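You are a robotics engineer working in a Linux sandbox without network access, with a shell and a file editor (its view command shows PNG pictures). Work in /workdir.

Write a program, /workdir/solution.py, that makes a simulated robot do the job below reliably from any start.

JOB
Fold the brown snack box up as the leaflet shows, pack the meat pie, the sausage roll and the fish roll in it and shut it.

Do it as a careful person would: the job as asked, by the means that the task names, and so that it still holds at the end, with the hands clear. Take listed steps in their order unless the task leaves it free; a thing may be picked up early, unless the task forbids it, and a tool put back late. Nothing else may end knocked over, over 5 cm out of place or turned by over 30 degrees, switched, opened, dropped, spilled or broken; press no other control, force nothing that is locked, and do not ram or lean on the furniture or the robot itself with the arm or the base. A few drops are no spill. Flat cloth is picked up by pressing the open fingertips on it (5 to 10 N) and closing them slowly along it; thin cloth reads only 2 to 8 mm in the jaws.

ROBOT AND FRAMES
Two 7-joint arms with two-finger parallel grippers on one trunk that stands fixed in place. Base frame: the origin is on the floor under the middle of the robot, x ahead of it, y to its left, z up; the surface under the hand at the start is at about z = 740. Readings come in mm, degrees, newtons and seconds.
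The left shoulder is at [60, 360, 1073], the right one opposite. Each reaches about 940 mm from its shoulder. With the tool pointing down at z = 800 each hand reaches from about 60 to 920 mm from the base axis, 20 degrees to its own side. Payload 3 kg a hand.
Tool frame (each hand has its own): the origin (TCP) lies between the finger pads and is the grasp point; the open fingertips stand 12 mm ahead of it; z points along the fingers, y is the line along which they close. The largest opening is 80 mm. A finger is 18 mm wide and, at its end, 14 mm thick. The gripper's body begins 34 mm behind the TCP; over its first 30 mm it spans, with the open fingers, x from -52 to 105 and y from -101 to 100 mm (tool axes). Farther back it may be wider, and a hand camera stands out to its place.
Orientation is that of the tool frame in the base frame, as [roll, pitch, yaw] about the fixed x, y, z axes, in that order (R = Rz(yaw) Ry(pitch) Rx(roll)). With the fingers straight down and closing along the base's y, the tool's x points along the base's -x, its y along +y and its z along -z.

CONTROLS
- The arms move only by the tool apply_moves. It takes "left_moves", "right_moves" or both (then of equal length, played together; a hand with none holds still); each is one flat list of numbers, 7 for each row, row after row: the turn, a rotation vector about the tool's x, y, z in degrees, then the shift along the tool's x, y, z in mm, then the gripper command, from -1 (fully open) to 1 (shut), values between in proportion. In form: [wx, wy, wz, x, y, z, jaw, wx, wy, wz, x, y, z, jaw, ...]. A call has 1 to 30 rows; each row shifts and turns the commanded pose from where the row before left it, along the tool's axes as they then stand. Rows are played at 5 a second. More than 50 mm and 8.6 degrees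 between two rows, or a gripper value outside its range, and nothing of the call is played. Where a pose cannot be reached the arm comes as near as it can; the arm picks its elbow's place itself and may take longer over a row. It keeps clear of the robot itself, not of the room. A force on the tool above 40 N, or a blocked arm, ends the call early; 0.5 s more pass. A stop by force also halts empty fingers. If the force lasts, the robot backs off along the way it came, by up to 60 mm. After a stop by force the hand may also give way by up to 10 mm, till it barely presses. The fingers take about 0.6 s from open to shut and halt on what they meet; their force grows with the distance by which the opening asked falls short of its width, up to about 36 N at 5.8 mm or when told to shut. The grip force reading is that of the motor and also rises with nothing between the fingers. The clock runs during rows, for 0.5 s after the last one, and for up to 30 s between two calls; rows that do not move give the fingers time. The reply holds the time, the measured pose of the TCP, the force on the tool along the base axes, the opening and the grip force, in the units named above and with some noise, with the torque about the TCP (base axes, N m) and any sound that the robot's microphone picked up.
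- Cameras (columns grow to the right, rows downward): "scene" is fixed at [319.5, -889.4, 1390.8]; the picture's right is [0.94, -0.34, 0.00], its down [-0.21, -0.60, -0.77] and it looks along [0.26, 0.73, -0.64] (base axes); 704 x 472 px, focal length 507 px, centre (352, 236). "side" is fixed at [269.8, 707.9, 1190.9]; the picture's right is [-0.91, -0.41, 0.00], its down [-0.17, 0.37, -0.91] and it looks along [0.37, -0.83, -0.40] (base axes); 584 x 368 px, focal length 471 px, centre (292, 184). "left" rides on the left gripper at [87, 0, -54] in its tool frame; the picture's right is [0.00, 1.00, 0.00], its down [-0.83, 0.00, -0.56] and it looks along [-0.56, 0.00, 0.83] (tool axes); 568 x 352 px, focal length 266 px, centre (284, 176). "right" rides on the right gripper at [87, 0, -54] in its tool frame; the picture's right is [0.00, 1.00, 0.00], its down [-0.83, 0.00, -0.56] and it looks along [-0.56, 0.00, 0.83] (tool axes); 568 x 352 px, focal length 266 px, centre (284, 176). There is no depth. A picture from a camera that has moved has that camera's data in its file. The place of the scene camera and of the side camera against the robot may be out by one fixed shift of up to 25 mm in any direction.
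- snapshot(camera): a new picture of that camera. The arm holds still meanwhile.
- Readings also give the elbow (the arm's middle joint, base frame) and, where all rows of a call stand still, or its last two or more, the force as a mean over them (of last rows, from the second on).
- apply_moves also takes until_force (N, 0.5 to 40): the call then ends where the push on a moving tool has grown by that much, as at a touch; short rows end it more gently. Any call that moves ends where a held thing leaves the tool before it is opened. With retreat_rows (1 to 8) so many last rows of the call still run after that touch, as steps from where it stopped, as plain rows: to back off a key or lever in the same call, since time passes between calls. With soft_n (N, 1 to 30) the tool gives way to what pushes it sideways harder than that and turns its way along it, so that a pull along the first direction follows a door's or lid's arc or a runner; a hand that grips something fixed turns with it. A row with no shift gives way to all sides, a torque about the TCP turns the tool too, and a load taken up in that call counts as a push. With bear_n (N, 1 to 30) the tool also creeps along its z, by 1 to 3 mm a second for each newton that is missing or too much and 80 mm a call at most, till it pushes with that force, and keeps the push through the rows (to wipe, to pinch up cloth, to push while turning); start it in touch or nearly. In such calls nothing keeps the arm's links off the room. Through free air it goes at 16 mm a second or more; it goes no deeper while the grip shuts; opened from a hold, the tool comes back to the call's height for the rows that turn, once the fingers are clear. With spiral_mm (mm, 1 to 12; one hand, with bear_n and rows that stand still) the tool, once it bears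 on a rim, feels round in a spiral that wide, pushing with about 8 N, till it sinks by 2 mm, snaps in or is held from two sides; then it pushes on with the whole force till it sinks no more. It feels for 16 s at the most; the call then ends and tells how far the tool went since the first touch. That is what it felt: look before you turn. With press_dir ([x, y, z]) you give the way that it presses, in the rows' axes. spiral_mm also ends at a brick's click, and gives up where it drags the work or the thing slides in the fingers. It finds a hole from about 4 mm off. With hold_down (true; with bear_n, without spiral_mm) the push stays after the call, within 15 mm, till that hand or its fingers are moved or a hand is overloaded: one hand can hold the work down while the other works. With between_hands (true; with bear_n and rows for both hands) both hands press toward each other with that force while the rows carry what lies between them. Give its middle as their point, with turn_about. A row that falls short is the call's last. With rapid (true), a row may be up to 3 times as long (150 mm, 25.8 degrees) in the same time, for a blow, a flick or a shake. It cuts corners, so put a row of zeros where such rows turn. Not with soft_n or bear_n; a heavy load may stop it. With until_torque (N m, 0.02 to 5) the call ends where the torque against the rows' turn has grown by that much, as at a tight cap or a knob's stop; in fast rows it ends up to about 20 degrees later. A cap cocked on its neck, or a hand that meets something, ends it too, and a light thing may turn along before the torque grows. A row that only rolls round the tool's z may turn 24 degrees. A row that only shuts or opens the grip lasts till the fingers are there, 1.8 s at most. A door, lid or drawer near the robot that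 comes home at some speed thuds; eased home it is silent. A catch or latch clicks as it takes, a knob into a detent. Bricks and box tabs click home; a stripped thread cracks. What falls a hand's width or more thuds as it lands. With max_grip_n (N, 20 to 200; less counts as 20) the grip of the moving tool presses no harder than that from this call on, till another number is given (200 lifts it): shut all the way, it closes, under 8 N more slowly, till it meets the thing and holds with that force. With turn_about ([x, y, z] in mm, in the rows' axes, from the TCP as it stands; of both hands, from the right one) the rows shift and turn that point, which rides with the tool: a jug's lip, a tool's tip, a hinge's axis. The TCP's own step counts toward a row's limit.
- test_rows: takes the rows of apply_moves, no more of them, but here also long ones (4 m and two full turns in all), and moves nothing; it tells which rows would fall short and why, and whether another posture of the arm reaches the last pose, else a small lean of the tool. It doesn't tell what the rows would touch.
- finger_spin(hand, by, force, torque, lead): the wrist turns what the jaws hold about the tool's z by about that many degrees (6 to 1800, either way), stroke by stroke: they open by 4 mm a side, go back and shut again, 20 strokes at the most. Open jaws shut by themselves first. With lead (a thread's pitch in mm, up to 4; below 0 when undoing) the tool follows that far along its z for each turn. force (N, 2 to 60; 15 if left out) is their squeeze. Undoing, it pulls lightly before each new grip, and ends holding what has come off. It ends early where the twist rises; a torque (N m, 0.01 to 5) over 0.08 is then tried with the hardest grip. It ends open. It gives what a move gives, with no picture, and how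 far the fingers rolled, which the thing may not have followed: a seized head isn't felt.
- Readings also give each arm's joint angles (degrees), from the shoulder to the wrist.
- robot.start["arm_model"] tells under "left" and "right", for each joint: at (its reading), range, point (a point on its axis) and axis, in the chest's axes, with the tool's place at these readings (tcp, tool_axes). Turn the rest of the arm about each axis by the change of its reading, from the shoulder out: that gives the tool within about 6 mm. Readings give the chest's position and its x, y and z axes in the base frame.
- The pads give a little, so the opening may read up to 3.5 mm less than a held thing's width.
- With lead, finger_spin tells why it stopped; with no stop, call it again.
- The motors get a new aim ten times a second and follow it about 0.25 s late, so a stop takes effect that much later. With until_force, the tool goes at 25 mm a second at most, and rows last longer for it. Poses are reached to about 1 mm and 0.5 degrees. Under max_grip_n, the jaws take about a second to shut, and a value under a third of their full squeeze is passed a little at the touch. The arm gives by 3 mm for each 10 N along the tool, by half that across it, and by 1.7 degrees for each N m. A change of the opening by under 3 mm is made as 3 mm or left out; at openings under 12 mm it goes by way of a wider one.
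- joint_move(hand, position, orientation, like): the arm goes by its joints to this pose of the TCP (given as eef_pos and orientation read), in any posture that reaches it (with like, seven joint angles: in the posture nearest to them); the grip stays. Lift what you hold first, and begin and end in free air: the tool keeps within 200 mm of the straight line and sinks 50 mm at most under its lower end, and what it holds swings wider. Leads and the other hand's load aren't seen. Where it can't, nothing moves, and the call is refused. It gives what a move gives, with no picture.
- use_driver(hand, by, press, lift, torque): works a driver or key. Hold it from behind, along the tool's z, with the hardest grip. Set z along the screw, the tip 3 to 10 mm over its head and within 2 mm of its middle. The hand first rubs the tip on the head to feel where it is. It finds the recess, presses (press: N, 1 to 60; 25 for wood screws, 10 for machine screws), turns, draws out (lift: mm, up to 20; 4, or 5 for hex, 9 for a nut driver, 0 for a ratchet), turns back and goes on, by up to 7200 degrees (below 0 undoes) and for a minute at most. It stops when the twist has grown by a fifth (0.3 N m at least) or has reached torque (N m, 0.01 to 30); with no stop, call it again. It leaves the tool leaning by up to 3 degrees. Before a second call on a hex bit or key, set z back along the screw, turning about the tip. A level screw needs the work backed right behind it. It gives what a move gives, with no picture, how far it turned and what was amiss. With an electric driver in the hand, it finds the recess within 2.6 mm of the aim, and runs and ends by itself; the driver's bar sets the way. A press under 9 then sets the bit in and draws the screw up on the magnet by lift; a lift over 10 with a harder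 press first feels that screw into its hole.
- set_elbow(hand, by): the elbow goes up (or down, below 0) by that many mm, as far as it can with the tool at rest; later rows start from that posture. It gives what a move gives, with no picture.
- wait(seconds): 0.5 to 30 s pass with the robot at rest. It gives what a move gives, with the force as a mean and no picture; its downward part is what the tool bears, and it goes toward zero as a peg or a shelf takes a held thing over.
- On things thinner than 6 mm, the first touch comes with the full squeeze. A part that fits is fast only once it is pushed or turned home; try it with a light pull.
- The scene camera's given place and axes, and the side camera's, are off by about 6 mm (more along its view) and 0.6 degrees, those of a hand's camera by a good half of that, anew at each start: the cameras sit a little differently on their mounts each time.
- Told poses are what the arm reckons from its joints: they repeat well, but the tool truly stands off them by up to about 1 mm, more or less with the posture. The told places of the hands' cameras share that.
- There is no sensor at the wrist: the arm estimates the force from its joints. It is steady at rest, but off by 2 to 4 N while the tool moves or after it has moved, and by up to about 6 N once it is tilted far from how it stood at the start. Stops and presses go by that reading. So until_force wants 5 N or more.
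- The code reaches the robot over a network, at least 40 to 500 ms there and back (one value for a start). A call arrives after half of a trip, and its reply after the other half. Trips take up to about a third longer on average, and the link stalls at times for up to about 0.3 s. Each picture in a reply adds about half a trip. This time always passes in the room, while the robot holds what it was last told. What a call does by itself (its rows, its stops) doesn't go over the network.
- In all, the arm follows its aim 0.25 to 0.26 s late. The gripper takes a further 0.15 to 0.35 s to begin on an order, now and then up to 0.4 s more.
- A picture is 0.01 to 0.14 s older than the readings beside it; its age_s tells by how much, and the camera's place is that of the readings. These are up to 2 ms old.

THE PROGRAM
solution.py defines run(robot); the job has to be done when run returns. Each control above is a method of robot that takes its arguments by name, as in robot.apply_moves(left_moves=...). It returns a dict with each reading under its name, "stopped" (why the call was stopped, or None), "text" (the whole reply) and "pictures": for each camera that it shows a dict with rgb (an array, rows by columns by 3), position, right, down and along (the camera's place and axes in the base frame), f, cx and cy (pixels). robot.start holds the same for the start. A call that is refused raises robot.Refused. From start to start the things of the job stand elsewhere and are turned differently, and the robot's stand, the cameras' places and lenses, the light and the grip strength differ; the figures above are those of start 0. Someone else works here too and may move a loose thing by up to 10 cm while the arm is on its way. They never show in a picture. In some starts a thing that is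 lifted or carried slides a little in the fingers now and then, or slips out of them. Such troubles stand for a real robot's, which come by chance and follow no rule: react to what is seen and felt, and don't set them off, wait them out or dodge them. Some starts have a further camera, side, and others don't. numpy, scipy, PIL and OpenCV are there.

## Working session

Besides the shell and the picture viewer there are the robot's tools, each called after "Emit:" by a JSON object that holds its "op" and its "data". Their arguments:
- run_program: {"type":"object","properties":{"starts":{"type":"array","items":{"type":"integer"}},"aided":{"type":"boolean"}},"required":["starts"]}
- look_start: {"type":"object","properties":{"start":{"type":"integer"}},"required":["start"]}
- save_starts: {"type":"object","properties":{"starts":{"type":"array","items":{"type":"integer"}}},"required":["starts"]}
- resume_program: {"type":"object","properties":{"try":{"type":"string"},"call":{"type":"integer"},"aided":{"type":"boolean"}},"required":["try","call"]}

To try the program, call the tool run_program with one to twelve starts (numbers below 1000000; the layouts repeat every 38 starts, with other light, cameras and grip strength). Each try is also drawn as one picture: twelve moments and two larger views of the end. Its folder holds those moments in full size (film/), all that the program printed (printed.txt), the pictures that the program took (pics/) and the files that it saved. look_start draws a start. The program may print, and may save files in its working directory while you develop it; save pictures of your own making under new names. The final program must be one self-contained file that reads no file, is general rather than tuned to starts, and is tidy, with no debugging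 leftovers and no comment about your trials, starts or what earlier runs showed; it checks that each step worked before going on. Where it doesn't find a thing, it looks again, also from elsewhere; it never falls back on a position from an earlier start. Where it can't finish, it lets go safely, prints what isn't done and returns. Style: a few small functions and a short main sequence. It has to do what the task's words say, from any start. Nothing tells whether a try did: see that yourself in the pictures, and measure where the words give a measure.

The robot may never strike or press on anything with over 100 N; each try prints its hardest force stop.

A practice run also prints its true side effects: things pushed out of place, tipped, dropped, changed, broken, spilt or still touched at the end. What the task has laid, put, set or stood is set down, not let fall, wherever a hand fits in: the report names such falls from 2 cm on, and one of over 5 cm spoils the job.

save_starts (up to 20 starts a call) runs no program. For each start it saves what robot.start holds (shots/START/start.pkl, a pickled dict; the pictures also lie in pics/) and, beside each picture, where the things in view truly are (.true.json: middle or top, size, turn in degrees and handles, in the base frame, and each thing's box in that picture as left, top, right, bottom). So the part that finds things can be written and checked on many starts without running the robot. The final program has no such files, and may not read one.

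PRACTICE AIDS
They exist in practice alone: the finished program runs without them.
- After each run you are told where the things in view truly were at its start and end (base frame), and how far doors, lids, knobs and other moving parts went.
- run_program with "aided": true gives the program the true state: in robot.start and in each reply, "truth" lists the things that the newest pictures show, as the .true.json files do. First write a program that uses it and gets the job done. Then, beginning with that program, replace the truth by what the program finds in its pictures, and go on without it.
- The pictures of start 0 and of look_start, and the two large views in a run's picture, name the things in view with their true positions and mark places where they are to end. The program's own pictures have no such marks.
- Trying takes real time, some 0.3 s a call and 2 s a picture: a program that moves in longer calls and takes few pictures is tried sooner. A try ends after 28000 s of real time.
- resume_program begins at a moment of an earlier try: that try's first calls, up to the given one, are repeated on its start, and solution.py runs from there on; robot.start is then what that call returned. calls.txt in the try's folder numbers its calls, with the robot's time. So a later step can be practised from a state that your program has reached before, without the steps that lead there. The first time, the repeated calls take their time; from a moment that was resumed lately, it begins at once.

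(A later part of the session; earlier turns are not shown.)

Emit:
{"op": "run_program", "data": {"starts": [194,163,164,165,166,167,169,170,171,172,173,174]}}

```text
start 194: the program ran to its end; ended at 892 s after 407 calls; force stops 0; side effects: none; picture: runs/141_start194/film.png
truly, at the start (base frame, mm): brown snack box middle [623.0, -110.0, 741.0], turned 149.0 degrees; meat pie middle [535.0, 237.0, 753.0], turned -112.0 degrees; brown snack box inside top [622.0, -112.0, 743.0], turned 149.0 degrees; sausage roll middle [632.0, 382.0, 753.0], turned -113.0 degrees; fish roll middle [744.0, 303.0, 752.0], turned -128.0 degrees; brown snack box right side middle [522.0, -49.0, 741.0], turned to 0.0 degrees (shut 90.0, open 0.0); brown snack box right back ear middle [459.0, -153.0, 741.0], turned to 0.0 degrees (shut 90.0, open 0.0); brown snack box back wall middle [559.0, -215.0, 741.0], turned to -0.0 degrees (shut 90.0, open 0.0); brown snack box right front ear middle [586.0, 56.0, 741.0], turned to -0.0 degrees (shut 90.0, open 0.0); brown snack box right lid wing middle [403.0, -263.0, 741.0], turned to 0.0 degrees (shut 90.0, open 0.0); brown snack box front wall middle [688.0, -5.0, 741.0], turned to -0.0 degrees (shut 90.0, open 0.0); brown snack box wall top middle [703.0, 20.0, 741.0], turned to -0.0 degrees (shut 90.0, open 0.0); brown snack box lid middle [497.0, -316.0, 741.0], turned to -0.0 degrees (shut 90.0, open 0.0); brown snack box left side middle [724.0, -172.0, 741.0], turned to -0.0 degrees (shut 90.0, open 0.0); brown snack box inner wall middle [718.0, 46.0, 741.0], turned to -0.0 degrees (shut 90.0, open 0.0); brown snack box left back ear middle [660.0, -276.0, 741.0], turned to 0.0 degrees (shut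 90.0, open 0.0)
truly, at the end (base frame, mm): brown snack box middle [532.0, -21.0, 741.0], turned -180.0 degrees; meat pie middle [497.0, -3.0, 756.0], turned -90.0 degrees; brown snack box inside top [532.0, -23.0, 743.0], turned -180.0 degrees; sausage roll middle [574.0, 1.0, 756.0], turned -91.0 degrees; fish roll middle [543.0, -83.0, 755.0], turned 0.0 degrees; brown snack box wall top middle [531.0, 73.0, 795.0], turned to 85.8 degrees (shut 90.0, open 0.0); brown snack box right front ear middle [469.0, 72.0, 768.0], turned to 89.6 degrees (shut 90.0, open 0.0); brown snack box front wall middle [531.0, 76.0, 768.0], turned to 89.5 degrees (shut 90.0, open 0.0); brown snack box inner wall middle [531.0, 69.0, 769.0], turned to 94.4 degrees (shut 90.0, open 0.0); brown snack box lid flap middle [531.0, 65.0, 766.0], turned to 84.4 degrees (shut 90.0, open 0.0); brown snack box right side middle [440.0, -22.0, 768.0], turned to 90.1 degrees (shut 90.0, open 0.0); brown snack box right lid wing middle [446.0, -26.0, 770.0], turned to 92.3 degrees (shut 90.0, open 0.0); brown snack box lid middle [532.0, -28.0, 791.0], turned to 94.2 degrees (shut 90.0, open 0.0); brown snack box left front ear middle [593.0, 73.0, 768.0], turned to 89.6 degrees (shut 90.0, open 0.0); brown snack box back wall middle [532.0, -118.0, 768.0], turned to 87.9 degrees (shut 90.0, open 0.0); brown snack box left back ear middle [595.0, -113.0, 768.0], turned to 91.1 degrees (shut 90.0, open 0.0)
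truly, parts that move: brown snack box right side turns from 90 (shut) to 0 (open) degrees: 0 at the start, 0 to 158.4 on the way, 90.1 at the end; brown snack box right back ear turns from 90 (shut) to 0 (open) degrees: 0 at the start, -70.1 to 168.9 on the way, 91.2 at the end; brown snack box back wall turns from 90 (shut) to 0 (open) degrees: -0 at the start, -3.6 to 90.7 on the way, 87.9 at the end; brown snack box right front ear turns from 90 (shut) to 0 (open) degrees: -0 at the start, -70.1 to 144.3 on the way, 89.6 at the end; brown snack box right lid wing turns from 90 (shut) to 0 (open) degrees: 0 at the start, 0 to 161.8 on the way, 92.3 at the end; brown snack box front wall turns from 90 (shut) to 0 (open) degrees: -0 at the start, -0.1 to 90.6 on the way, 89.5 at the end; brown snack box wall top turns from 90 (shut) to 0 (open) degrees: -0 at the start, -0.1 to 144 on the way, 85.8 at the end; brown snack box lid turns from 90 (shut) to 0 (open) degrees: -0 at the start, -1.9 to 94.2 on the way, 94.2 at the end
The box is folded, packed and shut.

start 163: the program ran to its end; ended at 911 s after 379 calls; force stops 0; side effects: none; picture: runs/141_start163/film.png
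truly, at the start (base frame, mm): brown snack box middle [520.0, -18.0, 741.0], turned -178.0 degrees; meat pie middle [500.0, 292.0, 753.0], turned -92.0 degrees; brown snack box inside top [520.0, -20.0, 743.0], turned -178.0 degrees; sausage roll middle [424.0, 291.0, 753.0], turned -93.0 degrees; fish roll middle [641.0, 339.0, 752.0], turned 149.0 degrees; brown snack box left back ear middle [642.0, -137.0, 741.0], turned to 0.0 degrees (shut 90.0, open 0.0); brown snack box left side middle [638.0, -14.0, 741.0], turned to 0.0 degrees (shut 90.0, open 0.0); brown snack box back wall middle [524.0, -142.0, 741.0], turned to -0.0 degrees (shut 90.0, open 0.0); brown snack box left lid wing middle [636.0, -259.0, 741.0], turned to 0.0 degrees (shut 90.0, open 0.0); brown snack box lid middle [528.0, -260.0, 741.0], turned to 0.0 degrees (shut 90.0, open 0.0); leaflet middle [939.0, -87.0, 873.0], turned -106.0 degrees; brown snack box left front ear middle [634.0, 108.0, 741.0], turned to -0.0 degrees (shut 90.0, open 0.0); brown snack box inner wall middle [514.0, 164.0, 741.0], turned to -0.0 degrees (shut 90.0, open 0.0); brown snack box right back ear middle [406.0, -145.0, 741.0], turned to 0.0 degrees (shut 90.0, open 0.0); brown snack box wall top middle [515.0, 135.0, 741.0], turned to -0.0 degrees (shut 90.0, open 0.0); brown snack box front wall middle [516.0, 105.0, 741.0], turned to -0.0 degrees (shut 90.0, open 0.0)
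truly, at the end (base frame, mm): brown snack box middle [491.0, -21.0, 741.0], turned -180.0 degrees; meat pie middle [455.0, -3.0, 756.0], turned -90.0 degrees; brown snack box inside top [491.0, -23.0, 743.0], turned -180.0 degrees; sausage roll middle [532.0, 2.0, 756.0], turned -90.0 degrees; fish roll middle [499.0, -83.0, 755.0], turned -180.0 degrees; brown snack box wall top middle [490.0, 72.0, 794.0], turned to 90.5 degrees (shut 90.0, open 0.0); brown snack box right front ear middle [428.0, 72.0, 768.0], turned to 89.6 degrees (shut 90.0, open 0.0); brown snack box front wall middle [490.0, 76.0, 768.0], turned to 89.5 degrees (shut 90.0, open 0.0); brown snack box inner wall middle [490.0, 69.0, 768.0], turned to 89.9 degrees (shut 90.0, open 0.0); brown snack box lid flap middle [490.0, 65.0, 766.0], turned to 84.6 degrees (shut 90.0, open 0.0); brown snack box right side middle [399.0, -22.0, 768.0], turned to 90.0 degrees (shut 90.0, open 0.0); brown snack box right lid wing middle [404.0, -25.0, 770.0], turned to 92.3 degrees (shut 90.0, open 0.0); brown snack box lid middle [491.0, -28.0, 791.0], turned to 93.8 degrees (shut 90.0, open 0.0); brown snack box left front ear middle [552.0, 73.0, 768.0], turned to 89.6 degrees (shut 90.0, open 0.0); brown snack box back wall middle [491.0, -119.0, 768.0], turned to 88.1 degrees (shut 90.0, open 0.0); brown snack box left back ear middle [553.0, -112.0, 768.0], turned to 93.1 degrees (shut 90.0, open 0.0)
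truly, parts that move: brown snack box left back ear turns from 90 (shut) to 0 (open) degrees: 0 at the start, -53.4 to 168 on the way, 93.1 at the end; brown snack box left side turns from 90 (shut) to 0 (open) degrees: 0 at the start, 0 to 155.1 on the way, 90 at the end; brown snack box back wall turns from 90 (shut) to 0 (open) degrees: -0 at the start, -7.3 to 90.7 on the way, 88.1 at the end; brown snack box left lid wing turns from 90 (shut) to 0 (open) degrees: 0 at the start, 0 to 161.3 on the way, 92.7 at the end; brown snack box lid turns from 90 (shut) to 0 (open) degrees: 0 at the start, -1.9 to 93.8 on the way, 93.8 at the end; brown snack box left front ear turns from 90 (shut) to 0 (open) degrees: -0 at the start, -59.4 to 141.8 on the way, 89.6 at the end; brown snack box inner wall turns from 90 (shut) to 0 (open) degrees: -0 at the start, -10.7 to 108.3 on the way, 89.9 at the end; brown snack box right back ear turns from 90 (shut) to 0 (open) degrees: 0 at the start, -70.7 to 167.9 on the way, 93.1 at the end
The box is folded, packed and shut.

start 164: the program ran to its end; ended at 861 s after 428 calls; force stops 0; side effects: none; picture: runs/141_start164/film.png
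truly, at the start (base frame, mm): brown snack box middle [613.0, -153.0, 741.0], turned -174.0 degrees; meat pie middle [454.0, 244.0, 753.0], turned 158.0 degrees; brown snack box inside top [613.0, -155.0, 743.0], turned -174.0 degrees; sausage roll middle [486.0, 114.0, 753.0], turned -115.0 degrees; fish roll middle [667.0, 193.0, 752.0], turned 115.0 degrees; brown snack box back wall middle [626.0, -275.0, 741.0], turned to -0.0 degrees (shut 90.0, open 0.0); brown snack box right back ear middle [508.0, -287.0, 741.0], turned to 0.0 degrees (shut 90.0, open 0.0); brown snack box right side middle [496.0, -165.0, 741.0], turned to 0.0 degrees (shut 90.0, open 0.0); brown snack box left back ear middle [743.0, -262.0, 741.0], turned to 0.0 degrees (shut 90.0, open 0.0); brown snack box left side middle [731.0, -141.0, 741.0], turned to 0.0 degrees (shut 90.0, open 0.0); brown snack box lid middle [638.0, -393.0, 741.0], turned to 0.0 degrees (shut 90.0, open 0.0); brown snack box inner wall middle [594.0, 29.0, 741.0], turned to -0.0 degrees (shut 90.0, open 0.0); brown snack box front wall middle [600.0, -30.0, 741.0], turned to -0.0 degrees (shut 90.0, open 0.0); brown snack box right lid wing middle [531.0, -408.0, 741.0], turned to 0.0 degrees (shut 90.0, open 0.0); brown snack box left lid wing middle [746.0, -385.0, 741.0], turned to 0.0 degrees (shut 90.0, open 0.0); brown snack box wall top middle [597.0, 0.0, 741.0], turned to -0.0 degrees (shut 90.0, open 0.0)
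truly, at the end (base frame, mm): brown snack box middle [494.0, -20.0, 741.0], turned 180.0 degrees; meat pie middle [458.0, 0.0, 756.0], turned 90.0 degrees; brown snack box inside top [494.0, -21.0, 743.0], turned 180.0 degrees; sausage roll middle [538.0, 4.0, 756.0], turned -91.0 degrees; fish roll middle [501.0, -82.0, 755.0], turned 180.0 degrees; brown snack box wall top middle [494.0, 74.0, 795.0], turned to 88.8 degrees (shut 90.0, open 0.0); brown snack box right front ear middle [432.0, 74.0, 768.0], turned to 89.6 degrees (shut 90.0, open 0.0); brown snack box front wall middle [494.0, 77.0, 768.0], turned to 89.5 degrees (shut 90.0, open 0.0); brown snack box inner wall middle [494.0, 71.0, 769.0], turned to 91.5 degrees (shut 90.0, open 0.0); brown snack box lid flap middle [494.0, 66.0, 767.0], turned to 84.8 degrees (shut 90.0, open 0.0); brown snack box right side middle [402.0, -19.0, 768.0], turned to 89.5 degrees (shut 90.0, open 0.0); brown snack box right lid wing middle [409.0, -23.0, 771.0], turned to 96.1 degrees (shut 90.0, open 0.0); brown snack box lid middle [494.0, -27.0, 792.0], turned to 93.8 degrees (shut 90.0, open 0.0); brown snack box left front ear middle [557.0, 74.0, 768.0], turned to 89.6 degrees (shut 90.0, open 0.0); brown snack box back wall middle [494.0, -117.0, 768.0], turned to 87.8 degrees (shut 90.0, open 0.0); brown snack box left back ear middle [556.0, -113.0, 768.0], turned to 90.0 degrees (shut 90.0, open 0.0)
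truly, parts that move: brown snack box back wall turns from 90 (shut) to 0 (open) degrees: -0 at the start, -6 to 90.6 on the way, 87.8 at the end; brown snack box right back ear turns from 90 (shut) to 0 (open) degrees: 0 at the start, -69.5 to 168.4 on the way, 89.8 at the end; brown snack box right side turns from 90 (shut) to 0 (open) degrees: 0 at the start, 0 to 158.3 on the way, 89.5 at the end; brown snack box left back ear turns from 90 (shut) to 0 (open) degrees: 0 at the start, -53 to 166.8 on the way, 90 at the end; brown snack box left side turns from 90 (shut) to 0 (open) degrees: 0 at the start, 0 to 154.9 on the way, 89.7 at the end; brown snack box lid turns from 90 (shut) to 0 (open) degrees: 0 at the start, -1.9 to 93.8 on the way, 93.8 at the end; brown snack box inner wall turns from 90 (shut) to 0 (open) degrees: -0 at the start, -9.8 to 109.1 on the way, 91.5 at the end; brown snack box front wall turns from 90 (shut) to 0 (open) degrees: -0 at the start, -0.2 to 90.8 on the way, 89.5 at the end
The box is folded, packed and shut.

start 165: the program ran to its end; ended at 854 s after 407 calls; force stops 0; side effects: none; picture: runs/141_start165/film.png
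truly, at the start (base frame, mm): brown snack box middle [584.0, -54.0, 741.0], turned 171.0 degrees; meat pie middle [467.0, 284.0, 753.0], turned 75.0 degrees; brown snack box inside top [583.0, -56.0, 743.0], turned 171.0 degrees; sausage roll middle [567.0, 266.0, 753.0], turned -77.0 degrees; fish roll middle [698.0, 270.0, 752.0], turned -14.0 degrees; brown snack box back wall middle [564.0, -176.0, 741.0], turned to -0.0 degrees (shut 90.0, open 0.0); brown snack box right side middle [467.0, -35.0, 741.0], turned to 0.0 degrees (shut 90.0, open 0.0); brown snack box right back ear middle [448.0, -156.0, 741.0], turned to 0.0 degrees (shut 90.0, open 0.0); brown snack box left side middle [700.0, -73.0, 741.0], turned to 0.0 degrees (shut 90.0, open 0.0); brown snack box left back ear middle [680.0, -194.0, 741.0], turned to 0.0 degrees (shut 90.0, open 0.0); brown snack box front wall middle [603.0, 68.0, 741.0], turned to -0.0 degrees (shut 90.0, open 0.0); brown snack box lid middle [545.0, -292.0, 741.0], turned to 0.0 degrees (shut 90.0, open 0.0); brown snack box right front ear middle [487.0, 86.0, 741.0], turned to -0.0 degrees (shut 90.0, open 0.0); brown snack box right lid wing middle [438.0, -278.0, 741.0], turned to 0.0 degrees (shut 90.0, open 0.0); brown snack box inner wall middle [613.0, 126.0, 741.0], turned to -0.0 degrees (shut 90.0, open 0.0); brown snack box wall top middle [608.0, 97.0, 741.0], turned to -0.0 degrees (shut 90.0, open 0.0)
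truly, at the end (base frame, mm): brown snack box middle [498.0, -20.0, 741.0], turned -180.0 degrees; meat pie middle [464.0, 0.0, 756.0], turned 91.0 degrees; brown snack box inside top [498.0, -22.0, 743.0], turned -180.0 degrees; sausage roll middle [540.0, 3.0, 756.0], turned -90.0 degrees; fish roll middle [507.0, -78.0, 755.0], turned 0.0 degrees; brown snack box wall top middle [498.0, 74.0, 795.0], turned to 86.6 degrees (shut 90.0, open 0.0); brown snack box right front ear middle [435.0, 73.0, 768.0], turned to 89.6 degrees (shut 90.0, open 0.0); brown snack box front wall middle [498.0, 77.0, 768.0], turned to 89.5 degrees (shut 90.0, open 0.0); brown snack box inner wall middle [498.0, 70.0, 769.0], turned to 93.8 degrees (shut 90.0, open 0.0); brown snack box lid flap middle [498.0, 66.0, 767.0], turned to 85.0 degrees (shut 90.0, open 0.0); brown snack box right side middle [407.0, -21.0, 768.0], turned to 89.8 degrees (shut 90.0, open 0.0); brown snack box right lid wing middle [413.0, -24.0, 771.0], turned to 94.2 degrees (shut 90.0, open 0.0); brown snack box lid middle [498.0, -26.0, 792.0], turned to 93.4 degrees (shut 90.0, open 0.0); brown snack box left front ear middle [560.0, 74.0, 768.0], turned to 89.6 degrees (shut 90.0, open 0.0); brown snack box back wall middle [499.0, -117.0, 768.0], turned to 88.2 degrees (shut 90.0, open 0.0); brown snack box left back ear middle [562.0, -111.0, 768.0], turned to 93.5 degrees (shut 90.0, open 0.0)
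truly, parts that move: brown snack box back wall turns from 90 (shut) to 0 (open) degrees: -0 at the start, -5.7 to 90.6 on the way, 88.2 at the end; brown snack box right side turns from 90 (shut) to 0 (open) degrees: 0 at the start, 0 to 158.9 on the way, 89.8 at the end; brown snack box right back ear turns from 90 (shut) to 0 (open) degrees: 0 at the start, -71.5 to 170.6 on the way, 93.7 at the end; brown snack box left side turns from 90 (shut) to 0 (open) degrees: 0 at the start, 0 to 155.2 on the way, 89.6 at the end; brown snack box left back ear turns from 90 (shut) to 0 (open) degrees: 0 at the start, -54.8 to 166.2 on the way, 93.5 at the end; brown snack box front wall turns from 90 (shut) to 0 (open) degrees: -0 at the start, -2.4 to 90.7 on the way, 89.5 at the end; brown snack box lid turns from 90 (shut) to 0 (open) degrees: 0 at the start, -1.9 to 93.4 on the way, 93.4 at the end; brown snack box right front ear turns from 90 (shut) to 0 (open) degrees: -0 at the start, -71.5 to 144.3 on the way, 89.6 at the end
Could not pack the meat pie: the meat pie has slipped.
The box is folded, packed and shut.

start 166: the program ran to its end; ended at 880 s after 427 calls; force stops 1, the hardest at 40 N; side effects: none; picture: runs/141_start166/film.png
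truly, at the start (base frame, mm): brown snack box middle [586.0, 42.0, 741.0], turned -167.0 degrees; meat pie middle [464.0, 327.0, 753.0], turned -32.0 degrees; brown snack box inside top [586.0, 41.0, 743.0], turned -167.0 degrees; sausage roll middle [797.0, 149.0, 753.0], turned -17.0 degrees; fish roll middle [763.0, 257.0, 752.0], turned 167.0 degrees; brown snack box lid middle [639.0, -193.0, 741.0], turned to 0.0 degrees (shut 90.0, open 0.0); brown snack box back wall middle [613.0, -78.0, 741.0], turned to -0.0 degrees (shut 90.0, open 0.0); brown snack box left lid wing middle [745.0, -172.0, 741.0], turned to 0.0 degrees (shut 90.0, open 0.0); brown snack box right lid wing middle [535.0, -220.0, 741.0], turned to 0.0 degrees (shut 90.0, open 0.0); brown snack box left back ear middle [728.0, -51.0, 741.0], turned to 0.0 degrees (shut 90.0, open 0.0); brown snack box lid flap middle [664.0, -303.0, 741.0], turned to 0.0 degrees (shut 90.0, open 0.0); brown snack box right back ear middle [498.0, -103.0, 741.0], turned to 0.0 degrees (shut 90.0, open 0.0); brown snack box inner wall middle [545.0, 220.0, 741.0], turned to -0.0 degrees (shut 90.0, open 0.0); leaflet middle [929.0, -166.0, 873.0], turned -89.0 degrees; brown snack box wall top middle [552.0, 192.0, 741.0], turned to -0.0 degrees (shut 90.0, open 0.0); brown snack box left front ear middle [674.0, 188.0, 741.0], turned to -0.0 degrees (shut 90.0, open 0.0)
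truly, at the end (base frame, mm): brown snack box middle [493.0, -20.0, 741.0], turned -180.0 degrees; meat pie middle [458.0, -1.0, 756.0], turned -90.0 degrees; brown snack box inside top [493.0, -21.0, 743.0], turned -180.0 degrees; sausage roll middle [535.0, 2.0, 756.0], turned -90.0 degrees; fish roll middle [503.0, -80.0, 755.0], turned 180.0 degrees; brown snack box wall top middle [492.0, 74.0, 795.0], turned to 85.8 degrees (shut 90.0, open 0.0); brown snack box right front ear middle [430.0, 74.0, 768.0], turned to 89.6 degrees (shut 90.0, open 0.0); brown snack box front wall middle [492.0, 77.0, 768.0], turned to 89.5 degrees (shut 90.0, open 0.0); brown snack box inner wall middle [492.0, 71.0, 769.0], turned to 94.6 degrees (shut 90.0, open 0.0); brown snack box lid flap middle [492.0, 66.0, 768.0], turned to 85.1 degrees (shut 90.0, open 0.0); brown snack box right side middle [401.0, -20.0, 768.0], turned to 89.7 degrees (shut 90.0, open 0.0); brown snack box right lid wing middle [406.0, -24.0, 771.0], turned to 91.5 degrees (shut 90.0, open 0.0); brown snack box lid middle [493.0, -26.0, 792.0], turned to 93.4 degrees (shut 90.0, open 0.0); brown snack box left front ear middle [554.0, 74.0, 768.0], turned to 89.6 degrees (shut 90.0, open 0.0); brown snack box back wall middle [493.0, -117.0, 768.0], turned to 88.1 degrees (shut 90.0, open 0.0); brown snack box left back ear middle [556.0, -111.0, 768.0], turned to 93.0 degrees (shut 90.0, open 0.0)
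truly, parts that move: brown snack box lid turns from 90 (shut) to 0 (open) degrees: 0 at the start, -1.9 to 93.4 on the way, 93.4 at the end; brown snack box back wall turns from 90 (shut) to 0 (open) degrees: -0 at the start, -3.8 to 90.7 on the way, 88.1 at the end; brown snack box left lid wing turns from 90 (shut) to 0 (open) degrees: 0 at the start, 0 to 159 on the way, 91 at the end; brown snack box right lid wing turns from 90 (shut) to 0 (open) degrees: 0 at the start, 0 to 160.3 on the way, 91.5 at the end; brown snack box left back ear turns from 90 (shut) to 0 (open) degrees: 0 at the start, -53.7 to 168.2 on the way, 93 at the end; brown snack box lid flap turns from 90 (shut) to 0 (open) degrees: 0 at the start, 0 to 102.7 on the way, 85.1 at the end; brown snack box right back ear turns from 90 (shut) to 0 (open) degrees: 0 at the start, -69.5 to 169.2 on the way, 93.1 at the end; brown snack box inner wall turns from 90 (shut) to 0 (open) degrees: -0 at the start, -5.3 to 109.2 on the way, 94.6 at the end
Could not roll the inner wall over: stopped in row 20 (left hand): the force on the tool passed its limit at 40 N (the readings are from after the stop); the commanded pose is now the measured one.
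The box is folded, packed and shut.

start 167: the program ran to its end; ended at 872 s after 439 calls; force stops 0; side effects: none; picture: runs/141_start167/film.png
truly, at the start (base frame, mm): brown snack box middle [532.0, -201.0, 741.0], turned -170.0 degrees; meat pie middle [559.0, 133.0, 753.0], turned 47.0 degrees; brown snack box inside top [533.0, -203.0, 743.0], turned -170.0 degrees; sausage roll middle [740.0, 98.0, 753.0], turned 81.0 degrees; fish roll middle [641.0, 284.0, 752.0], turned 104.0 degrees; brown snack box back wall middle [553.0, -323.0, 741.0], turned to -0.0 degrees (shut 90.0, open 0.0); brown snack box right side middle [416.0, -221.0, 741.0], turned to 0.0 degrees (shut 90.0, open 0.0); brown snack box right back ear middle [437.0, -342.0, 741.0], turned to 0.0 degrees (shut 90.0, open 0.0); brown snack box left side middle [649.0, -181.0, 741.0], turned to 0.0 degrees (shut 90.0, open 0.0); brown snack box left back ear middle [669.0, -302.0, 741.0], turned to 0.0 degrees (shut 90.0, open 0.0); brown snack box front wall middle [512.0, -79.0, 741.0], turned to -0.0 degrees (shut 90.0, open 0.0); brown snack box lid middle [573.0, -439.0, 741.0], turned to 0.0 degrees (shut 90.0, open 0.0); brown snack box wall top middle [507.0, -50.0, 741.0], turned to -0.0 degrees (shut 90.0, open 0.0); brown snack box right front ear middle [396.0, -100.0, 741.0], turned to -0.0 degrees (shut 90.0, open 0.0); brown snack box left front ear middle [628.0, -60.0, 741.0], turned to -0.0 degrees (shut 90.0, open 0.0); brown snack box right lid wing middle [467.0, -460.0, 741.0], turned to 0.0 degrees (shut 90.0, open 0.0)
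truly, at the end (base frame, mm): brown snack box middle [494.0, -20.0, 741.0], turned -179.0 degrees; meat pie middle [459.0, -2.0, 756.0], turned 91.0 degrees; brown snack box inside top [494.0, -22.0, 743.0], turned -179.0 degrees; sausage roll middle [536.0, 2.0, 756.0], turned 91.0 degrees; fish roll middle [503.0, -81.0, 755.0], turned -179.0 degrees; brown snack box wall top middle [492.0, 73.0, 795.0], turned to 84.8 degrees (shut 90.0, open 0.0); brown snack box right front ear middle [430.0, 72.0, 768.0], turned to 89.6 degrees (shut 90.0, open 0.0); brown snack box front wall middle [492.0, 76.0, 768.0], turned to 89.5 degrees (shut 90.0, open 0.0); brown snack box inner wall middle [492.0, 70.0, 769.0], turned to 95.2 degrees (shut 90.0, open 0.0); brown snack box lid flap middle [492.0, 65.0, 768.0], turned to 85.6 degrees (shut 90.0, open 0.0); brown snack box right side middle [402.0, -22.0, 768.0], turned to 89.9 degrees (shut 90.0, open 0.0); brown snack box right lid wing middle [408.0, -26.0, 771.0], turned to 92.4 degrees (shut 90.0, open 0.0); brown snack box lid middle [494.0, -27.0, 792.0], turned to 93.4 degrees (shut 90.0, open 0.0); brown snack box left front ear middle [555.0, 74.0, 768.0], turned to 89.6 degrees (shut 90.0, open 0.0); brown snack box back wall middle [496.0, -118.0, 768.0], turned to 88.0 degrees (shut 90.0, open 0.0); brown snack box left back ear middle [558.0, -111.0, 768.0], turned to 92.4 degrees (shut 90.0, open 0.0)
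truly, parts that move: brown snack box back wall turns from 90 (shut) to 0 (open) degrees: -0 at the start, -6.9 to 90.6 on the way, 88 at the end; brown snack box right side turns from 90 (shut) to 0 (open) degrees: 0 at the start, 0 to 157.9 on the way, 89.9 at the end; brown snack box right back ear turns from 90 (shut) to 0 (open) degrees: 0 at the start, -68.3 to 169.8 on the way, 92.7 at the end; brown snack box left side turns from 90 (shut) to 0 (open) degrees: 0 at the start, 0 to 155.3 on the way, 89.7 at the end; brown snack box left back ear turns from 90 (shut) to 0 (open) degrees: 0 at the start, -54.8 to 166.4 on the way, 92.4 at the end; brown snack box front wall turns from 90 (shut) to 0 (open) degrees: -0 at the start, -0.7 to 90.7 on the way, 89.5 at the end; brown snack box lid turns from 90 (shut) to 0 (open) degrees: 0 at the start, -1.9 to 93.4 on the way, 93.4 at the end; brown snack box wall top turns from 90 (shut) to 0 (open) degrees: -0 at the start, -0 to 143 on the way, 84.8 at the end
The box is folded, packed and shut.

start 169: the program ran to its end; ended at 855 s after 403 calls; force stops 0; side effects: none; picture: runs/141_start169/film.png
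truly, at the start (base frame, mm): brown snack box middle [584.0, -113.0, 741.0], turned 163.0 degrees; meat pie middle [547.0, 321.0, 753.0], turned 26.0 degrees; brown snack box inside top [583.0, -115.0, 743.0], turned 163.0 degrees; sausage roll middle [689.0, 279.0, 753.0], turned 81.0 degrees; fish roll middle [808.0, 342.0, 752.0], turned -165.0 degrees; brown snack box left side middle [697.0, -148.0, 741.0], turned to 0.0 degrees (shut 90.0, open 0.0); brown snack box front wall middle [621.0, 5.0, 741.0], turned to -0.0 degrees (shut 90.0, open 0.0); brown snack box back wall middle [547.0, -231.0, 741.0], turned to -0.0 degrees (shut 90.0, open 0.0); brown snack box left front ear middle [733.0, -31.0, 741.0], turned to -0.0 degrees (shut 90.0, open 0.0); brown snack box left back ear middle [660.0, -265.0, 741.0], turned to 0.0 degrees (shut 90.0, open 0.0); brown snack box wall top middle [629.0, 33.0, 741.0], turned to -0.0 degrees (shut 90.0, open 0.0); brown snack box right side middle [471.0, -78.0, 741.0], turned to 0.0 degrees (shut 90.0, open 0.0); brown snack box inner wall middle [638.0, 61.0, 741.0], turned to -0.0 degrees (shut 90.0, open 0.0); brown snack box right front ear middle [508.0, 39.0, 741.0], turned to -0.0 degrees (shut 90.0, open 0.0); brown snack box right back ear middle [435.0, -195.0, 741.0], turned to 0.0 degrees (shut 90.0, open 0.0); brown snack box lid middle [512.0, -343.0, 741.0], turned to 0.0 degrees (shut 90.0, open 0.0)
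truly, at the end (base frame, mm): brown snack box middle [532.0, -23.0, 741.0], turned -180.0 degrees; meat pie middle [496.0, -4.0, 756.0], turned -89.0 degrees; brown snack box inside top [532.0, -25.0, 743.0], turned -180.0 degrees; sausage roll middle [574.0, 0.0, 756.0], turned 90.0 degrees; fish roll middle [542.0, -83.0, 755.0], turned -180.0 degrees; brown snack box wall top middle [531.0, 70.0, 794.0], turned to 90.9 degrees (shut 90.0, open 0.0); brown snack box right front ear middle [469.0, 70.0, 768.0], turned to 89.6 degrees (shut 90.0, open 0.0); brown snack box front wall middle [531.0, 73.0, 768.0], turned to 89.5 degrees (shut 90.0, open 0.0); brown snack box inner wall middle [531.0, 67.0, 768.0], turned to 89.2 degrees (shut 90.0, open 0.0); brown snack box lid flap middle [531.0, 62.0, 766.0], turned to 85.2 degrees (shut 90.0, open 0.0); brown snack box right side middle [440.0, -24.0, 768.0], turned to 90.0 degrees (shut 90.0, open 0.0); brown snack box right lid wing middle [446.0, -28.0, 770.0], turned to 94.2 degrees (shut 90.0, open 0.0); brown snack box lid middle [532.0, -30.0, 791.0], turned to 93.7 degrees (shut 90.0, open 0.0); brown snack box left front ear middle [593.0, 71.0, 768.0], turned to 89.6 degrees (shut 90.0, open 0.0); brown snack box back wall middle [532.0, -121.0, 768.0], turned to 88.3 degrees (shut 90.0, open 0.0); brown snack box left back ear middle [595.0, -114.0, 768.0], turned to 94.6 degrees (shut 90.0, open 0.0)
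truly, parts that move: brown snack box left side turns from 90 (shut) to 0 (open) degrees: 0 at the start, 0 to 155.2 on the way, 89.7 at the end; brown snack box front wall turns from 90 (shut) to 0 (open) degrees: -0 at the start, -0.5 to 90.6 on the way, 89.5 at the end; brown snack box back wall turns from 90 (shut) to 0 (open) degrees: -0 at the start, -5.4 to 90.7 on the way, 88.3 at the end; brown snack box left front ear turns from 90 (shut) to 0 (open) degrees: -0 at the start, -59.8 to 143.7 on the way, 89.6 at the end; brown snack box left back ear turns from 90 (shut) to 0 (open) degrees: 0 at the start, -54.2 to 167.4 on the way, 94.6 at the end; brown snack box wall top turns from 90 (shut) to 0 (open) degrees: -0 at the start, -0 to 143.5 on the way, 90.9 at the end; brown snack box right side turns from 90 (shut) to 0 (open) degrees: 0 at the start, 0 to 158 on the way, 90 at the end; brown snack box inner wall turns from 90 (shut) to 0 (open) degrees: -0 at the start, -8.4 to 107.4 on the way, 89.2 at the end
The box is folded, packed and shut.

start 170: the program ran to its end; ended at 935 s after 469 calls; force stops 0; side effects: none; picture: runs/141_start170/film.png
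truly, at the start (base frame, mm): brown snack box middle [546.0, -108.0, 741.0], turned 180.0 degrees; meat pie middle [449.0, 214.0, 753.0], turned 61.0 degrees; brown snack box inside top [546.0, -110.0, 743.0], turned 180.0 degrees; sausage roll middle [597.0, 192.0, 753.0], turned 77.0 degrees; fish roll middle [654.0, 291.0, 752.0], turned 3.0 degrees; brown snack box right side middle [428.0, -107.0, 741.0], turned to 0.0 degrees (shut 90.0, open 0.0); brown snack box front wall middle [547.0, 15.0, 741.0], turned to -0.0 degrees (shut 90.0, open 0.0); brown snack box right front ear middle [429.0, 15.0, 741.0], turned to -0.0 degrees (shut 90.0, open 0.0); brown snack box back wall middle [545.0, -231.0, 741.0], turned to -0.0 degrees (shut 90.0, open 0.0); brown snack box wall top middle [547.0, 45.0, 741.0], turned to -0.0 degrees (shut 90.0, open 0.0); brown snack box left side middle [664.0, -109.0, 741.0], turned to 0.0 degrees (shut 90.0, open 0.0); brown snack box right back ear middle [427.0, -230.0, 741.0], turned to 0.0 degrees (shut 90.0, open 0.0); brown snack box inner wall middle [547.0, 75.0, 741.0], turned to -0.0 degrees (shut 90.0, open 0.0); brown snack box left front ear middle [665.0, 14.0, 741.0], turned to -0.0 degrees (shut 90.0, open 0.0); brown snack box left back ear middle [663.0, -231.0, 741.0], turned to 0.0 degrees (shut 90.0, open 0.0); brown snack box lid middle [544.0, -349.0, 741.0], turned to 0.0 degrees (shut 90.0, open 0.0)
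truly, at the end (base frame, mm): brown snack box middle [493.0, -21.0, 741.0], turned -180.0 degrees; brown snack box inside top [493.0, -22.0, 743.0], turned -180.0 degrees; sausage roll middle [535.0, 1.0, 756.0], turned 91.0 degrees; fish roll middle [502.0, -82.0, 755.0], turned 0.0 degrees; brown snack box wall top middle [493.0, 73.0, 795.0], turned to 85.5 degrees (shut 90.0, open 0.0); brown snack box right front ear middle [430.0, 73.0, 768.0], turned to 89.6 degrees (shut 90.0, open 0.0); brown snack box front wall middle [493.0, 76.0, 768.0], turned to 89.5 degrees (shut 90.0, open 0.0); brown snack box inner wall middle [493.0, 70.0, 769.0], turned to 95.0 degrees (shut 90.0, open 0.0); brown snack box lid flap middle [493.0, 65.0, 767.0], turned to 84.6 degrees (shut 90.0, open 0.0); brown snack box right side middle [401.0, -21.0, 768.0], turned to 89.7 degrees (shut 90.0, open 0.0); brown snack box right lid wing middle [407.0, -25.0, 771.0], turned to 92.5 degrees (shut 90.0, open 0.0); brown snack box lid middle [493.0, -27.0, 792.0], turned to 93.8 degrees (shut 90.0, open 0.0); brown snack box left front ear middle [555.0, 73.0, 768.0], turned to 89.6 degrees (shut 90.0, open 0.0); brown snack box back wall middle [493.0, -118.0, 768.0], turned to 87.8 degrees (shut 90.0, open 0.0); brown snack box left back ear middle [555.0, -113.0, 768.0], turned to 90.9 degrees (shut 90.0, open 0.0); brown snack box right back ear middle [431.0, -113.0, 768.0], turned to 90.7 degrees (shut 90.0, open 0.0)
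truly, parts that move: brown snack box right side turns from 90 (shut) to 0 (open) degrees: 0 at the start, 0 to 157.9 on the way, 89.7 at the end; brown snack box front wall turns from 90 (shut) to 0 (open) degrees: -0 at the start, -0.3 to 90.5 on the way, 89.5 at the end; brown snack box right front ear turns from 90 (shut) to 0 (open) degrees: -0 at the start, -68.4 to 144.2 on the way, 89.6 at the end; brown snack box back wall turns from 90 (shut) to 0 (open) degrees: -0 at the start, -3.2 to 90.7 on the way, 87.8 at the end; brown snack box wall top turns from 90 (shut) to 0 (open) degrees: -0 at the start, -0 to 144.1 on the way, 85.5 at the end; brown snack box left side turns from 90 (shut) to 0 (open) degrees: 0 at the start, 0 to 154.9 on the way, 89.5 at the end; brown snack box right back ear turns from 90 (shut) to 0 (open) degrees: 0 at the start, -68.3 to 169 on the way, 90.7 at the end; brown snack box inner wall turns from 90 (shut) to 0 (open) degrees: -0 at the start, -6.1 to 109.1 on the way, 95 at the end
The box is folded, packed and shut.

start 171: the program ran to its end; ended at 985 s after 441 calls; force stops 0; side effects: none; picture: runs/141_start171/film.png
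truly, at the start (base frame, mm): brown snack box middle [621.0, -155.0, 741.0], turned -168.0 degrees; meat pie middle [458.0, 115.0, 753.0], turned 115.0 degrees; brown snack box inside top [621.0, -157.0, 743.0], turned -168.0 degrees; sausage roll middle [567.0, 246.0, 753.0], turned 88.0 degrees; fish roll middle [707.0, 188.0, 752.0], turned 36.0 degrees; brown snack box back wall middle [646.0, -276.0, 741.0], turned to -0.0 degrees (shut 90.0, open 0.0); brown snack box left side middle [736.0, -131.0, 741.0], turned to 0.0 degrees (shut 90.0, open 0.0); brown snack box left back ear middle [761.0, -251.0, 741.0], turned to 0.0 degrees (shut 90.0, open 0.0); brown snack box right side middle [505.0, -179.0, 741.0], turned to 0.0 degrees (shut 90.0, open 0.0); brown snack box right back ear middle [530.0, -299.0, 741.0], turned to 0.0 degrees (shut 90.0, open 0.0); brown snack box front wall middle [596.0, -34.0, 741.0], turned to -0.0 degrees (shut 90.0, open 0.0); brown snack box left front ear middle [711.0, -11.0, 741.0], turned to -0.0 degrees (shut 90.0, open 0.0); brown snack box lid middle [670.0, -391.0, 741.0], turned to 0.0 degrees (shut 90.0, open 0.0); brown snack box left lid wing middle [776.0, -373.0, 741.0], turned to 0.0 degrees (shut 90.0, open 0.0); leaflet middle [950.0, -113.0, 873.0], turned -100.0 degrees; brown snack box wall top middle [589.0, -5.0, 741.0], turned to -0.0 degrees (shut 90.0, open 0.0)
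truly, at the end (base frame, mm): brown snack box middle [495.0, -18.0, 741.0], turned -180.0 degrees; meat pie middle [461.0, 3.0, 756.0], turned 90.0 degrees; brown snack box inside top [495.0, -20.0, 743.0], turned -180.0 degrees; sausage roll middle [537.0, 6.0, 756.0], turned 90.0 degrees; fish roll middle [506.0, -78.0, 755.0], turned 0.0 degrees; brown snack box wall top middle [494.0, 75.0, 795.0], turned to 86.8 degrees (shut 90.0, open 0.0); brown snack box right front ear middle [432.0, 75.0, 768.0], turned to 89.6 degrees (shut 90.0, open 0.0); brown snack box front wall middle [494.0, 79.0, 768.0], turned to 89.5 degrees (shut 90.0, open 0.0); brown snack box inner wall middle [494.0, 72.0, 769.0], turned to 93.6 degrees (shut 90.0, open 0.0); brown snack box lid flap middle [494.0, 68.0, 766.0], turned to 84.8 degrees (shut 90.0, open 0.0); brown snack box right side middle [403.0, -18.0, 768.0], turned to 90.1 degrees (shut 90.0, open 0.0); brown snack box right lid wing middle [409.0, -22.0, 770.0], turned to 93.6 degrees (shut 90.0, open 0.0); brown snack box lid middle [495.0, -25.0, 791.0], turned to 93.7 degrees (shut 90.0, open 0.0); brown snack box left front ear middle [557.0, 76.0, 768.0], turned to 89.6 degrees (shut 90.0, open 0.0); brown snack box back wall middle [495.0, -115.0, 768.0], turned to 88.3 degrees (shut 90.0, open 0.0); brown snack box left back ear middle [558.0, -108.0, 768.0], turned to 94.9 degrees (shut 90.0, open 0.0)
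truly, parts that move: brown snack box back wall turns from 90 (shut) to 0 (open) degrees: -0 at the start, -4.4 to 90.7 on the way, 88.3 at the end; brown snack box left side turns from 90 (shut) to 0 (open) degrees: 0 at the start, 0 to 155.2 on the way, 89.7 at the end; brown snack box left back ear turns from 90 (shut) to 0 (open) degrees: 0 at the start, -55 to 165.8 on the way, 94.9 at the end; brown snack box right side turns from 90 (shut) to 0 (open) degrees: 0 at the start, 0 to 158.7 on the way, 90.1 at the end; brown snack box right back ear turns from 90 (shut) to 0 (open) degrees: 0 at the start, -71 to 169.5 on the way, 95.2 at the end; brown snack box front wall turns from 90 (shut) to 0 (open) degrees: -0 at the start, -2.4 to 90.6 on the way, 89.5 at the end; brown snack box left front ear turns from 90 (shut) to 0 (open) degrees: -0 at the start, -59.8 to 144.3 on the way, 89.6 at the end; brown snack box lid turns from 90 (shut) to 0 (open) degrees: 0 at the start, -1.9 to 93.7 on the way, 93.7 at the end
The box is folded, packed and shut.

start 172: the program ran to its end; ended at 1001 s after 422 calls; force stops 0; side effects: none; picture: runs/141_start172/film.png
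truly, at the start (base frame, mm): brown snack box middle [594.0, -205.0, 741.0], turned -175.0 degrees; meat pie middle [483.0, 105.0, 753.0], turned 117.0 degrees; brown snack box inside top [594.0, -207.0, 743.0], turned -175.0 degrees; sausage roll middle [634.0, 150.0, 753.0], turned 175.0 degrees; fish roll middle [641.0, 279.0, 752.0], turned -113.0 degrees; brown snack box right side middle [476.0, -215.0, 741.0], turned to 0.0 degrees (shut 90.0, open 0.0); brown snack box right back ear middle [487.0, -337.0, 741.0], turned to 0.0 degrees (shut 90.0, open 0.0); brown snack box back wall middle [605.0, -328.0, 741.0], turned to -0.0 degrees (shut 90.0, open 0.0); brown snack box right front ear middle [466.0, -93.0, 741.0], turned to -0.0 degrees (shut 90.0, open 0.0); brown snack box front wall middle [584.0, -82.0, 741.0], turned to -0.0 degrees (shut 90.0, open 0.0); brown snack box wall top middle [581.0, -53.0, 741.0], turned to -0.0 degrees (shut 90.0, open 0.0); brown snack box left side middle [712.0, -195.0, 741.0], turned to 0.0 degrees (shut 90.0, open 0.0); brown snack box inner wall middle [579.0, -23.0, 741.0], turned to -0.0 degrees (shut 90.0, open 0.0); brown snack box left back ear middle [722.0, -317.0, 741.0], turned to 0.0 degrees (shut 90.0, open 0.0); brown snack box right lid wing middle [507.0, -458.0, 741.0], turned to 0.0 degrees (shut 90.0, open 0.0); brown snack box lid middle [615.0, -446.0, 741.0], turned to 0.0 degrees (shut 90.0, open 0.0)
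truly, at the end (base frame, mm): brown snack box middle [493.0, -20.0, 741.0], turned -180.0 degrees; meat pie middle [459.0, 0.0, 756.0], turned 90.0 degrees; brown snack box inside top [493.0, -22.0, 743.0], turned -180.0 degrees; sausage roll middle [536.0, 4.0, 756.0], turned 90.0 degrees; fish roll middle [503.0, -80.0, 755.0], turned 0.0 degrees; brown snack box wall top middle [493.0, 73.0, 795.0], turned to 88.8 degrees (shut 90.0, open 0.0); brown snack box right front ear middle [430.0, 73.0, 768.0], turned to 89.6 degrees (shut 90.0, open 0.0); brown snack box front wall middle [493.0, 77.0, 768.0], turned to 89.5 degrees (shut 90.0, open 0.0); brown snack box inner wall middle [493.0, 70.0, 769.0], turned to 91.7 degrees (shut 90.0, open 0.0); brown snack box lid flap middle [493.0, 66.0, 767.0], turned to 84.8 degrees (shut 90.0, open 0.0); brown snack box right side middle [402.0, -21.0, 768.0], turned to 89.9 degrees (shut 90.0, open 0.0); brown snack box right lid wing middle [407.0, -25.0, 771.0], turned to 91.8 degrees (shut 90.0, open 0.0); brown snack box lid middle [493.0, -27.0, 792.0], turned to 93.7 degrees (shut 90.0, open 0.0); brown snack box left front ear middle [555.0, 74.0, 768.0], turned to 89.6 degrees (shut 90.0, open 0.0); brown snack box back wall middle [494.0, -118.0, 768.0], turned to 87.9 degrees (shut 90.0, open 0.0); brown snack box left back ear middle [556.0, -112.0, 768.0], turned to 91.5 degrees (shut 90.0, open 0.0)
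truly, parts that move: brown snack box right side turns from 90 (shut) to 0 (open) degrees: 0 at the start, 0 to 157.9 on the way, 89.9 at the end; brown snack box right back ear turns from 90 (shut) to 0 (open) degrees: 0 at the start, -68.3 to 170.3 on the way, 91.5 at the end; brown snack box back wall turns from 90 (shut) to 0 (open) degrees: -0 at the start, -7.6 to 90.6 on the way, 87.9 at the end; brown snack box right front ear turns from 90 (shut) to 0 (open) degrees: -0 at the start, -68.4 to 144.3 on the way, 89.6 at the end; brown snack box front wall turns from 90 (shut) to 0 (open) degrees: -0 at the start, -0.4 to 90.6 on the way, 89.5 at the end; brown snack box wall top turns from 90 (shut) to 0 (open) degrees: -0 at the start, -0.1 to 143.4 on the way, 88.8 at the end; brown snack box left side turns from 90 (shut) to 0 (open) degrees: 0 at the start, 0 to 155.2 on the way, 89.8 at the end; brown snack box inner wall turns from 90 (shut) to 0 (open) degrees: -0 at the start, -10.2 to 109.2 on the way, 91.7 at the end
The box is folded, packed and shut.

start 173: the program ran to its end; ended at 932 s after 450 calls; force stops 0; side effects: none; picture: runs/141_start173/film.png
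truly, at the start (base frame, mm): brown snack box middle [662.0, -133.0, 741.0], turned -173.0 degrees; meat pie middle [467.0, 172.0, 753.0], turned 96.0 degrees; brown snack box inside top [662.0, -135.0, 743.0], turned -173.0 degrees; sausage roll middle [626.0, 305.0, 753.0], turned -91.0 degrees; fish roll middle [715.0, 172.0, 752.0], turned -102.0 degrees; brown snack box right side middle [544.0, -147.0, 741.0], turned to 0.0 degrees (shut 90.0, open 0.0); brown snack box right front ear middle [530.0, -25.0, 741.0], turned to -0.0 degrees (shut 90.0, open 0.0); brown snack box front wall middle [647.0, -11.0, 741.0], turned to -0.0 degrees (shut 90.0, open 0.0); brown snack box right back ear middle [559.0, -269.0, 741.0], turned to 0.0 degrees (shut 90.0, open 0.0); brown snack box wall top middle [644.0, 19.0, 741.0], turned to -0.0 degrees (shut 90.0, open 0.0); brown snack box inner wall middle [640.0, 48.0, 741.0], turned to -0.0 degrees (shut 90.0, open 0.0); brown snack box back wall middle [676.0, -255.0, 741.0], turned to -0.0 degrees (shut 90.0, open 0.0); brown snack box left side middle [779.0, -119.0, 741.0], turned to 0.0 degrees (shut 90.0, open 0.0); brown snack box left front ear middle [764.0, 3.0, 741.0], turned to -0.0 degrees (shut 90.0, open 0.0); brown snack box right lid wing middle [584.0, -389.0, 741.0], turned to 0.0 degrees (shut 90.0, open 0.0); brown snack box left back ear middle [794.0, -241.0, 741.0], turned to 0.0 degrees (shut 90.0, open 0.0)
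truly, at the end (base frame, mm): brown snack box middle [531.0, -21.0, 741.0], turned -180.0 degrees; meat pie middle [496.0, -1.0, 756.0], turned 90.0 degrees; brown snack box inside top [531.0, -22.0, 743.0], turned -180.0 degrees; sausage roll middle [573.0, 2.0, 756.0], turned -90.0 degrees; fish roll middle [541.0, -80.0, 755.0], turned 0.0 degrees; brown snack box wall top middle [531.0, 73.0, 795.0], turned to 87.8 degrees (shut 90.0, open 0.0); brown snack box right front ear middle [469.0, 73.0, 768.0], turned to 89.6 degrees (shut 90.0, open 0.0); brown snack box front wall middle [531.0, 76.0, 768.0], turned to 89.5 degrees (shut 90.0, open 0.0); brown snack box inner wall middle [531.0, 70.0, 769.0], turned to 92.7 degrees (shut 90.0, open 0.0); brown snack box lid flap middle [531.0, 65.0, 767.0], turned to 85.0 degrees (shut 90.0, open 0.0); brown snack box right side middle [439.0, -21.0, 768.0], turned to 89.9 degrees (shut 90.0, open 0.0); brown snack box right lid wing middle [445.0, -24.0, 771.0], turned to 92.7 degrees (shut 90.0, open 0.0); brown snack box lid middle [531.0, -27.0, 792.0], turned to 93.5 degrees (shut 90.0, open 0.0); brown snack box left front ear middle [593.0, 73.0, 768.0], turned to 89.6 degrees (shut 90.0, open 0.0); brown snack box back wall middle [531.0, -118.0, 768.0], turned to 88.3 degrees (shut 90.0, open 0.0); brown snack box left back ear middle [593.0, -112.0, 768.0], turned to 94.6 degrees (shut 90.0, open 0.0)
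truly, parts that move: brown snack box right side turns from 90 (shut) to 0 (open) degrees: 0 at the start, 0 to 157.8 on the way, 89.9 at the end; brown snack box right front ear turns from 90 (shut) to 0 (open) degrees: -0 at the start, -68.1 to 144.2 on the way, 89.6 at the end; brown snack box front wall turns from 90 (shut) to 0 (open) degrees: -0 at the start, -1.1 to 90.7 on the way, 89.5 at the end; brown snack box right back ear turns from 90 (shut) to 0 (open) degrees: 0 at the start, -68 to 168.9 on the way, 94.7 at the end; brown snack box wall top turns from 90 (shut) to 0 (open) degrees: -0 at the start, -0.1 to 143 on the way, 87.8 at the end; brown snack box inner wall turns from 90 (shut) to 0 (open) degrees: -0 at the start, -8.9 to 109 on the way, 92.7 at the end; brown snack box back wall turns from 90 (shut) to 0 (open) degrees: -0 at the start, -5.6 to 90.7 on the way, 88.3 at the end; brown snack box left side turns from 90 (shut) to 0 (open) degrees: 0 at the start, 0 to 155.2 on the way, 89.7 at the end
The box is folded, packed and shut.

start 174: the program ran to its end; ended at 1056 s after 491 calls; force stops 0; side effects: none; picture: runs/141_start174/film.png
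truly, at the start (base frame, mm): brown snack box middle [562.0, -247.0, 741.0], turned 180.0 degrees; meat pie middle [485.0, 56.0, 753.0], turned -116.0 degrees; brown snack box inside top [562.0, -249.0, 743.0], turned 180.0 degrees; sausage roll middle [729.0, 5.0, 753.0], turned 107.0 degrees; fish roll middle [621.0, 63.0, 752.0], turned -106.0 degrees; brown snack box back wall middle [562.0, -371.0, 741.0], turned to -0.0 degrees (shut 90.0, open 0.0); brown snack box right back ear middle [444.0, -370.0, 741.0], turned to 0.0 degrees (shut 90.0, open 0.0); brown snack box right side middle [444.0, -247.0, 741.0], turned to 0.0 degrees (shut 90.0, open 0.0); brown snack box lid middle [562.0, -489.0, 741.0], turned to 0.0 degrees (shut 90.0, open 0.0); brown snack box left back ear middle [680.0, -370.0, 741.0], turned to 0.0 degrees (shut 90.0, open 0.0); brown snack box right lid wing middle [454.0, -492.0, 741.0], turned to 0.0 degrees (shut 90.0, open 0.0); brown snack box left side middle [681.0, -248.0, 741.0], turned to 0.0 degrees (shut 90.0, open 0.0); brown snack box inner wall middle [563.0, -65.0, 741.0], turned to -0.0 degrees (shut 90.0, open 0.0); brown snack box left lid wing middle [670.0, -492.0, 741.0], turned to 0.0 degrees (shut 90.0, open 0.0); brown snack box front wall middle [563.0, -124.0, 741.0], turned to -0.0 degrees (shut 90.0, open 0.0); brown snack box wall top middle [563.0, -94.0, 741.0], turned to -0.0 degrees (shut 90.0, open 0.0)
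truly, at the end (base frame, mm): brown snack box middle [494.0, -20.0, 741.0], turned 180.0 degrees; meat pie middle [461.0, 1.0, 756.0], turned -89.0 degrees; brown snack box inside top [494.0, -21.0, 743.0], turned 180.0 degrees; sausage roll middle [537.0, 3.0, 756.0], turned 90.0 degrees; fish roll middle [502.0, -81.0, 755.0], turned 0.0 degrees; brown snack box wall top middle [494.0, 74.0, 795.0], turned to 85.1 degrees (shut 90.0, open 0.0); brown snack box right front ear middle [432.0, 74.0, 768.0], turned to 89.6 degrees (shut 90.0, open 0.0); brown snack box front wall middle [494.0, 77.0, 768.0], turned to 89.5 degrees (shut 90.0, open 0.0); brown snack box inner wall middle [494.0, 71.0, 769.0], turned to 95.1 degrees (shut 90.0, open 0.0); brown snack box lid flap middle [494.0, 66.0, 767.0], turned to 84.6 degrees (shut 90.0, open 0.0); brown snack box right side middle [403.0, -19.0, 768.0], turned to 89.9 degrees (shut 90.0, open 0.0); brown snack box right lid wing middle [408.0, -24.0, 771.0], turned to 92.1 degrees (shut 90.0, open 0.0); brown snack box lid middle [494.0, -27.0, 792.0], turned to 94.0 degrees (shut 90.0, open 0.0); brown snack box left front ear middle [557.0, 74.0, 768.0], turned to 89.6 degrees (shut 90.0, open 0.0); brown snack box back wall middle [494.0, -117.0, 768.0], turned to 87.7 degrees (shut 90.0, open 0.0); brown snack box left back ear middle [557.0, -113.0, 768.0], turned to 89.5 degrees (shut 90.0, open 0.0)
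truly, parts that move: brown snack box back wall turns from 90 (shut) to 0 (open) degrees: -0 at the start, -4.7 to 90.7 on the way, 87.7 at the end; brown snack box right back ear turns from 90 (shut) to 0 (open) degrees: 0 at the start, -72 to 169.3 on the way, 89.5 at the end; brown snack box right side turns from 90 (shut) to 0 (open) degrees: 0 at the start, 0 to 159.1 on the way, 89.9 at the end; brown snack box lid turns from 90 (shut) to 0 (open) degrees: 0 at the start, -1.9 to 94 on the way, 94 at the end; brown snack box left back ear turns from 90 (shut) to 0 (open) degrees: 0 at the start, -53.2 to 166.8 on the way, 89.5 at the end; brown snack box right lid wing turns from 90 (shut) to 0 (open) degrees: 0 at the start, 0 to 161 on the way, 92.1 at the end; brown snack box left side turns from 90 (shut) to 0 (open) degrees: 0 at the start, 0 to 154.9 on the way, 89.7 at the end; brown snack box inner wall turns from 90 (shut) to 0 (open) degrees: -0 at the start, -6.1 to 108.5 on the way, 95.1 at the end
Could not pack the meat pie: the meat pie has slipped.
The box is folded, packed and shut.
```

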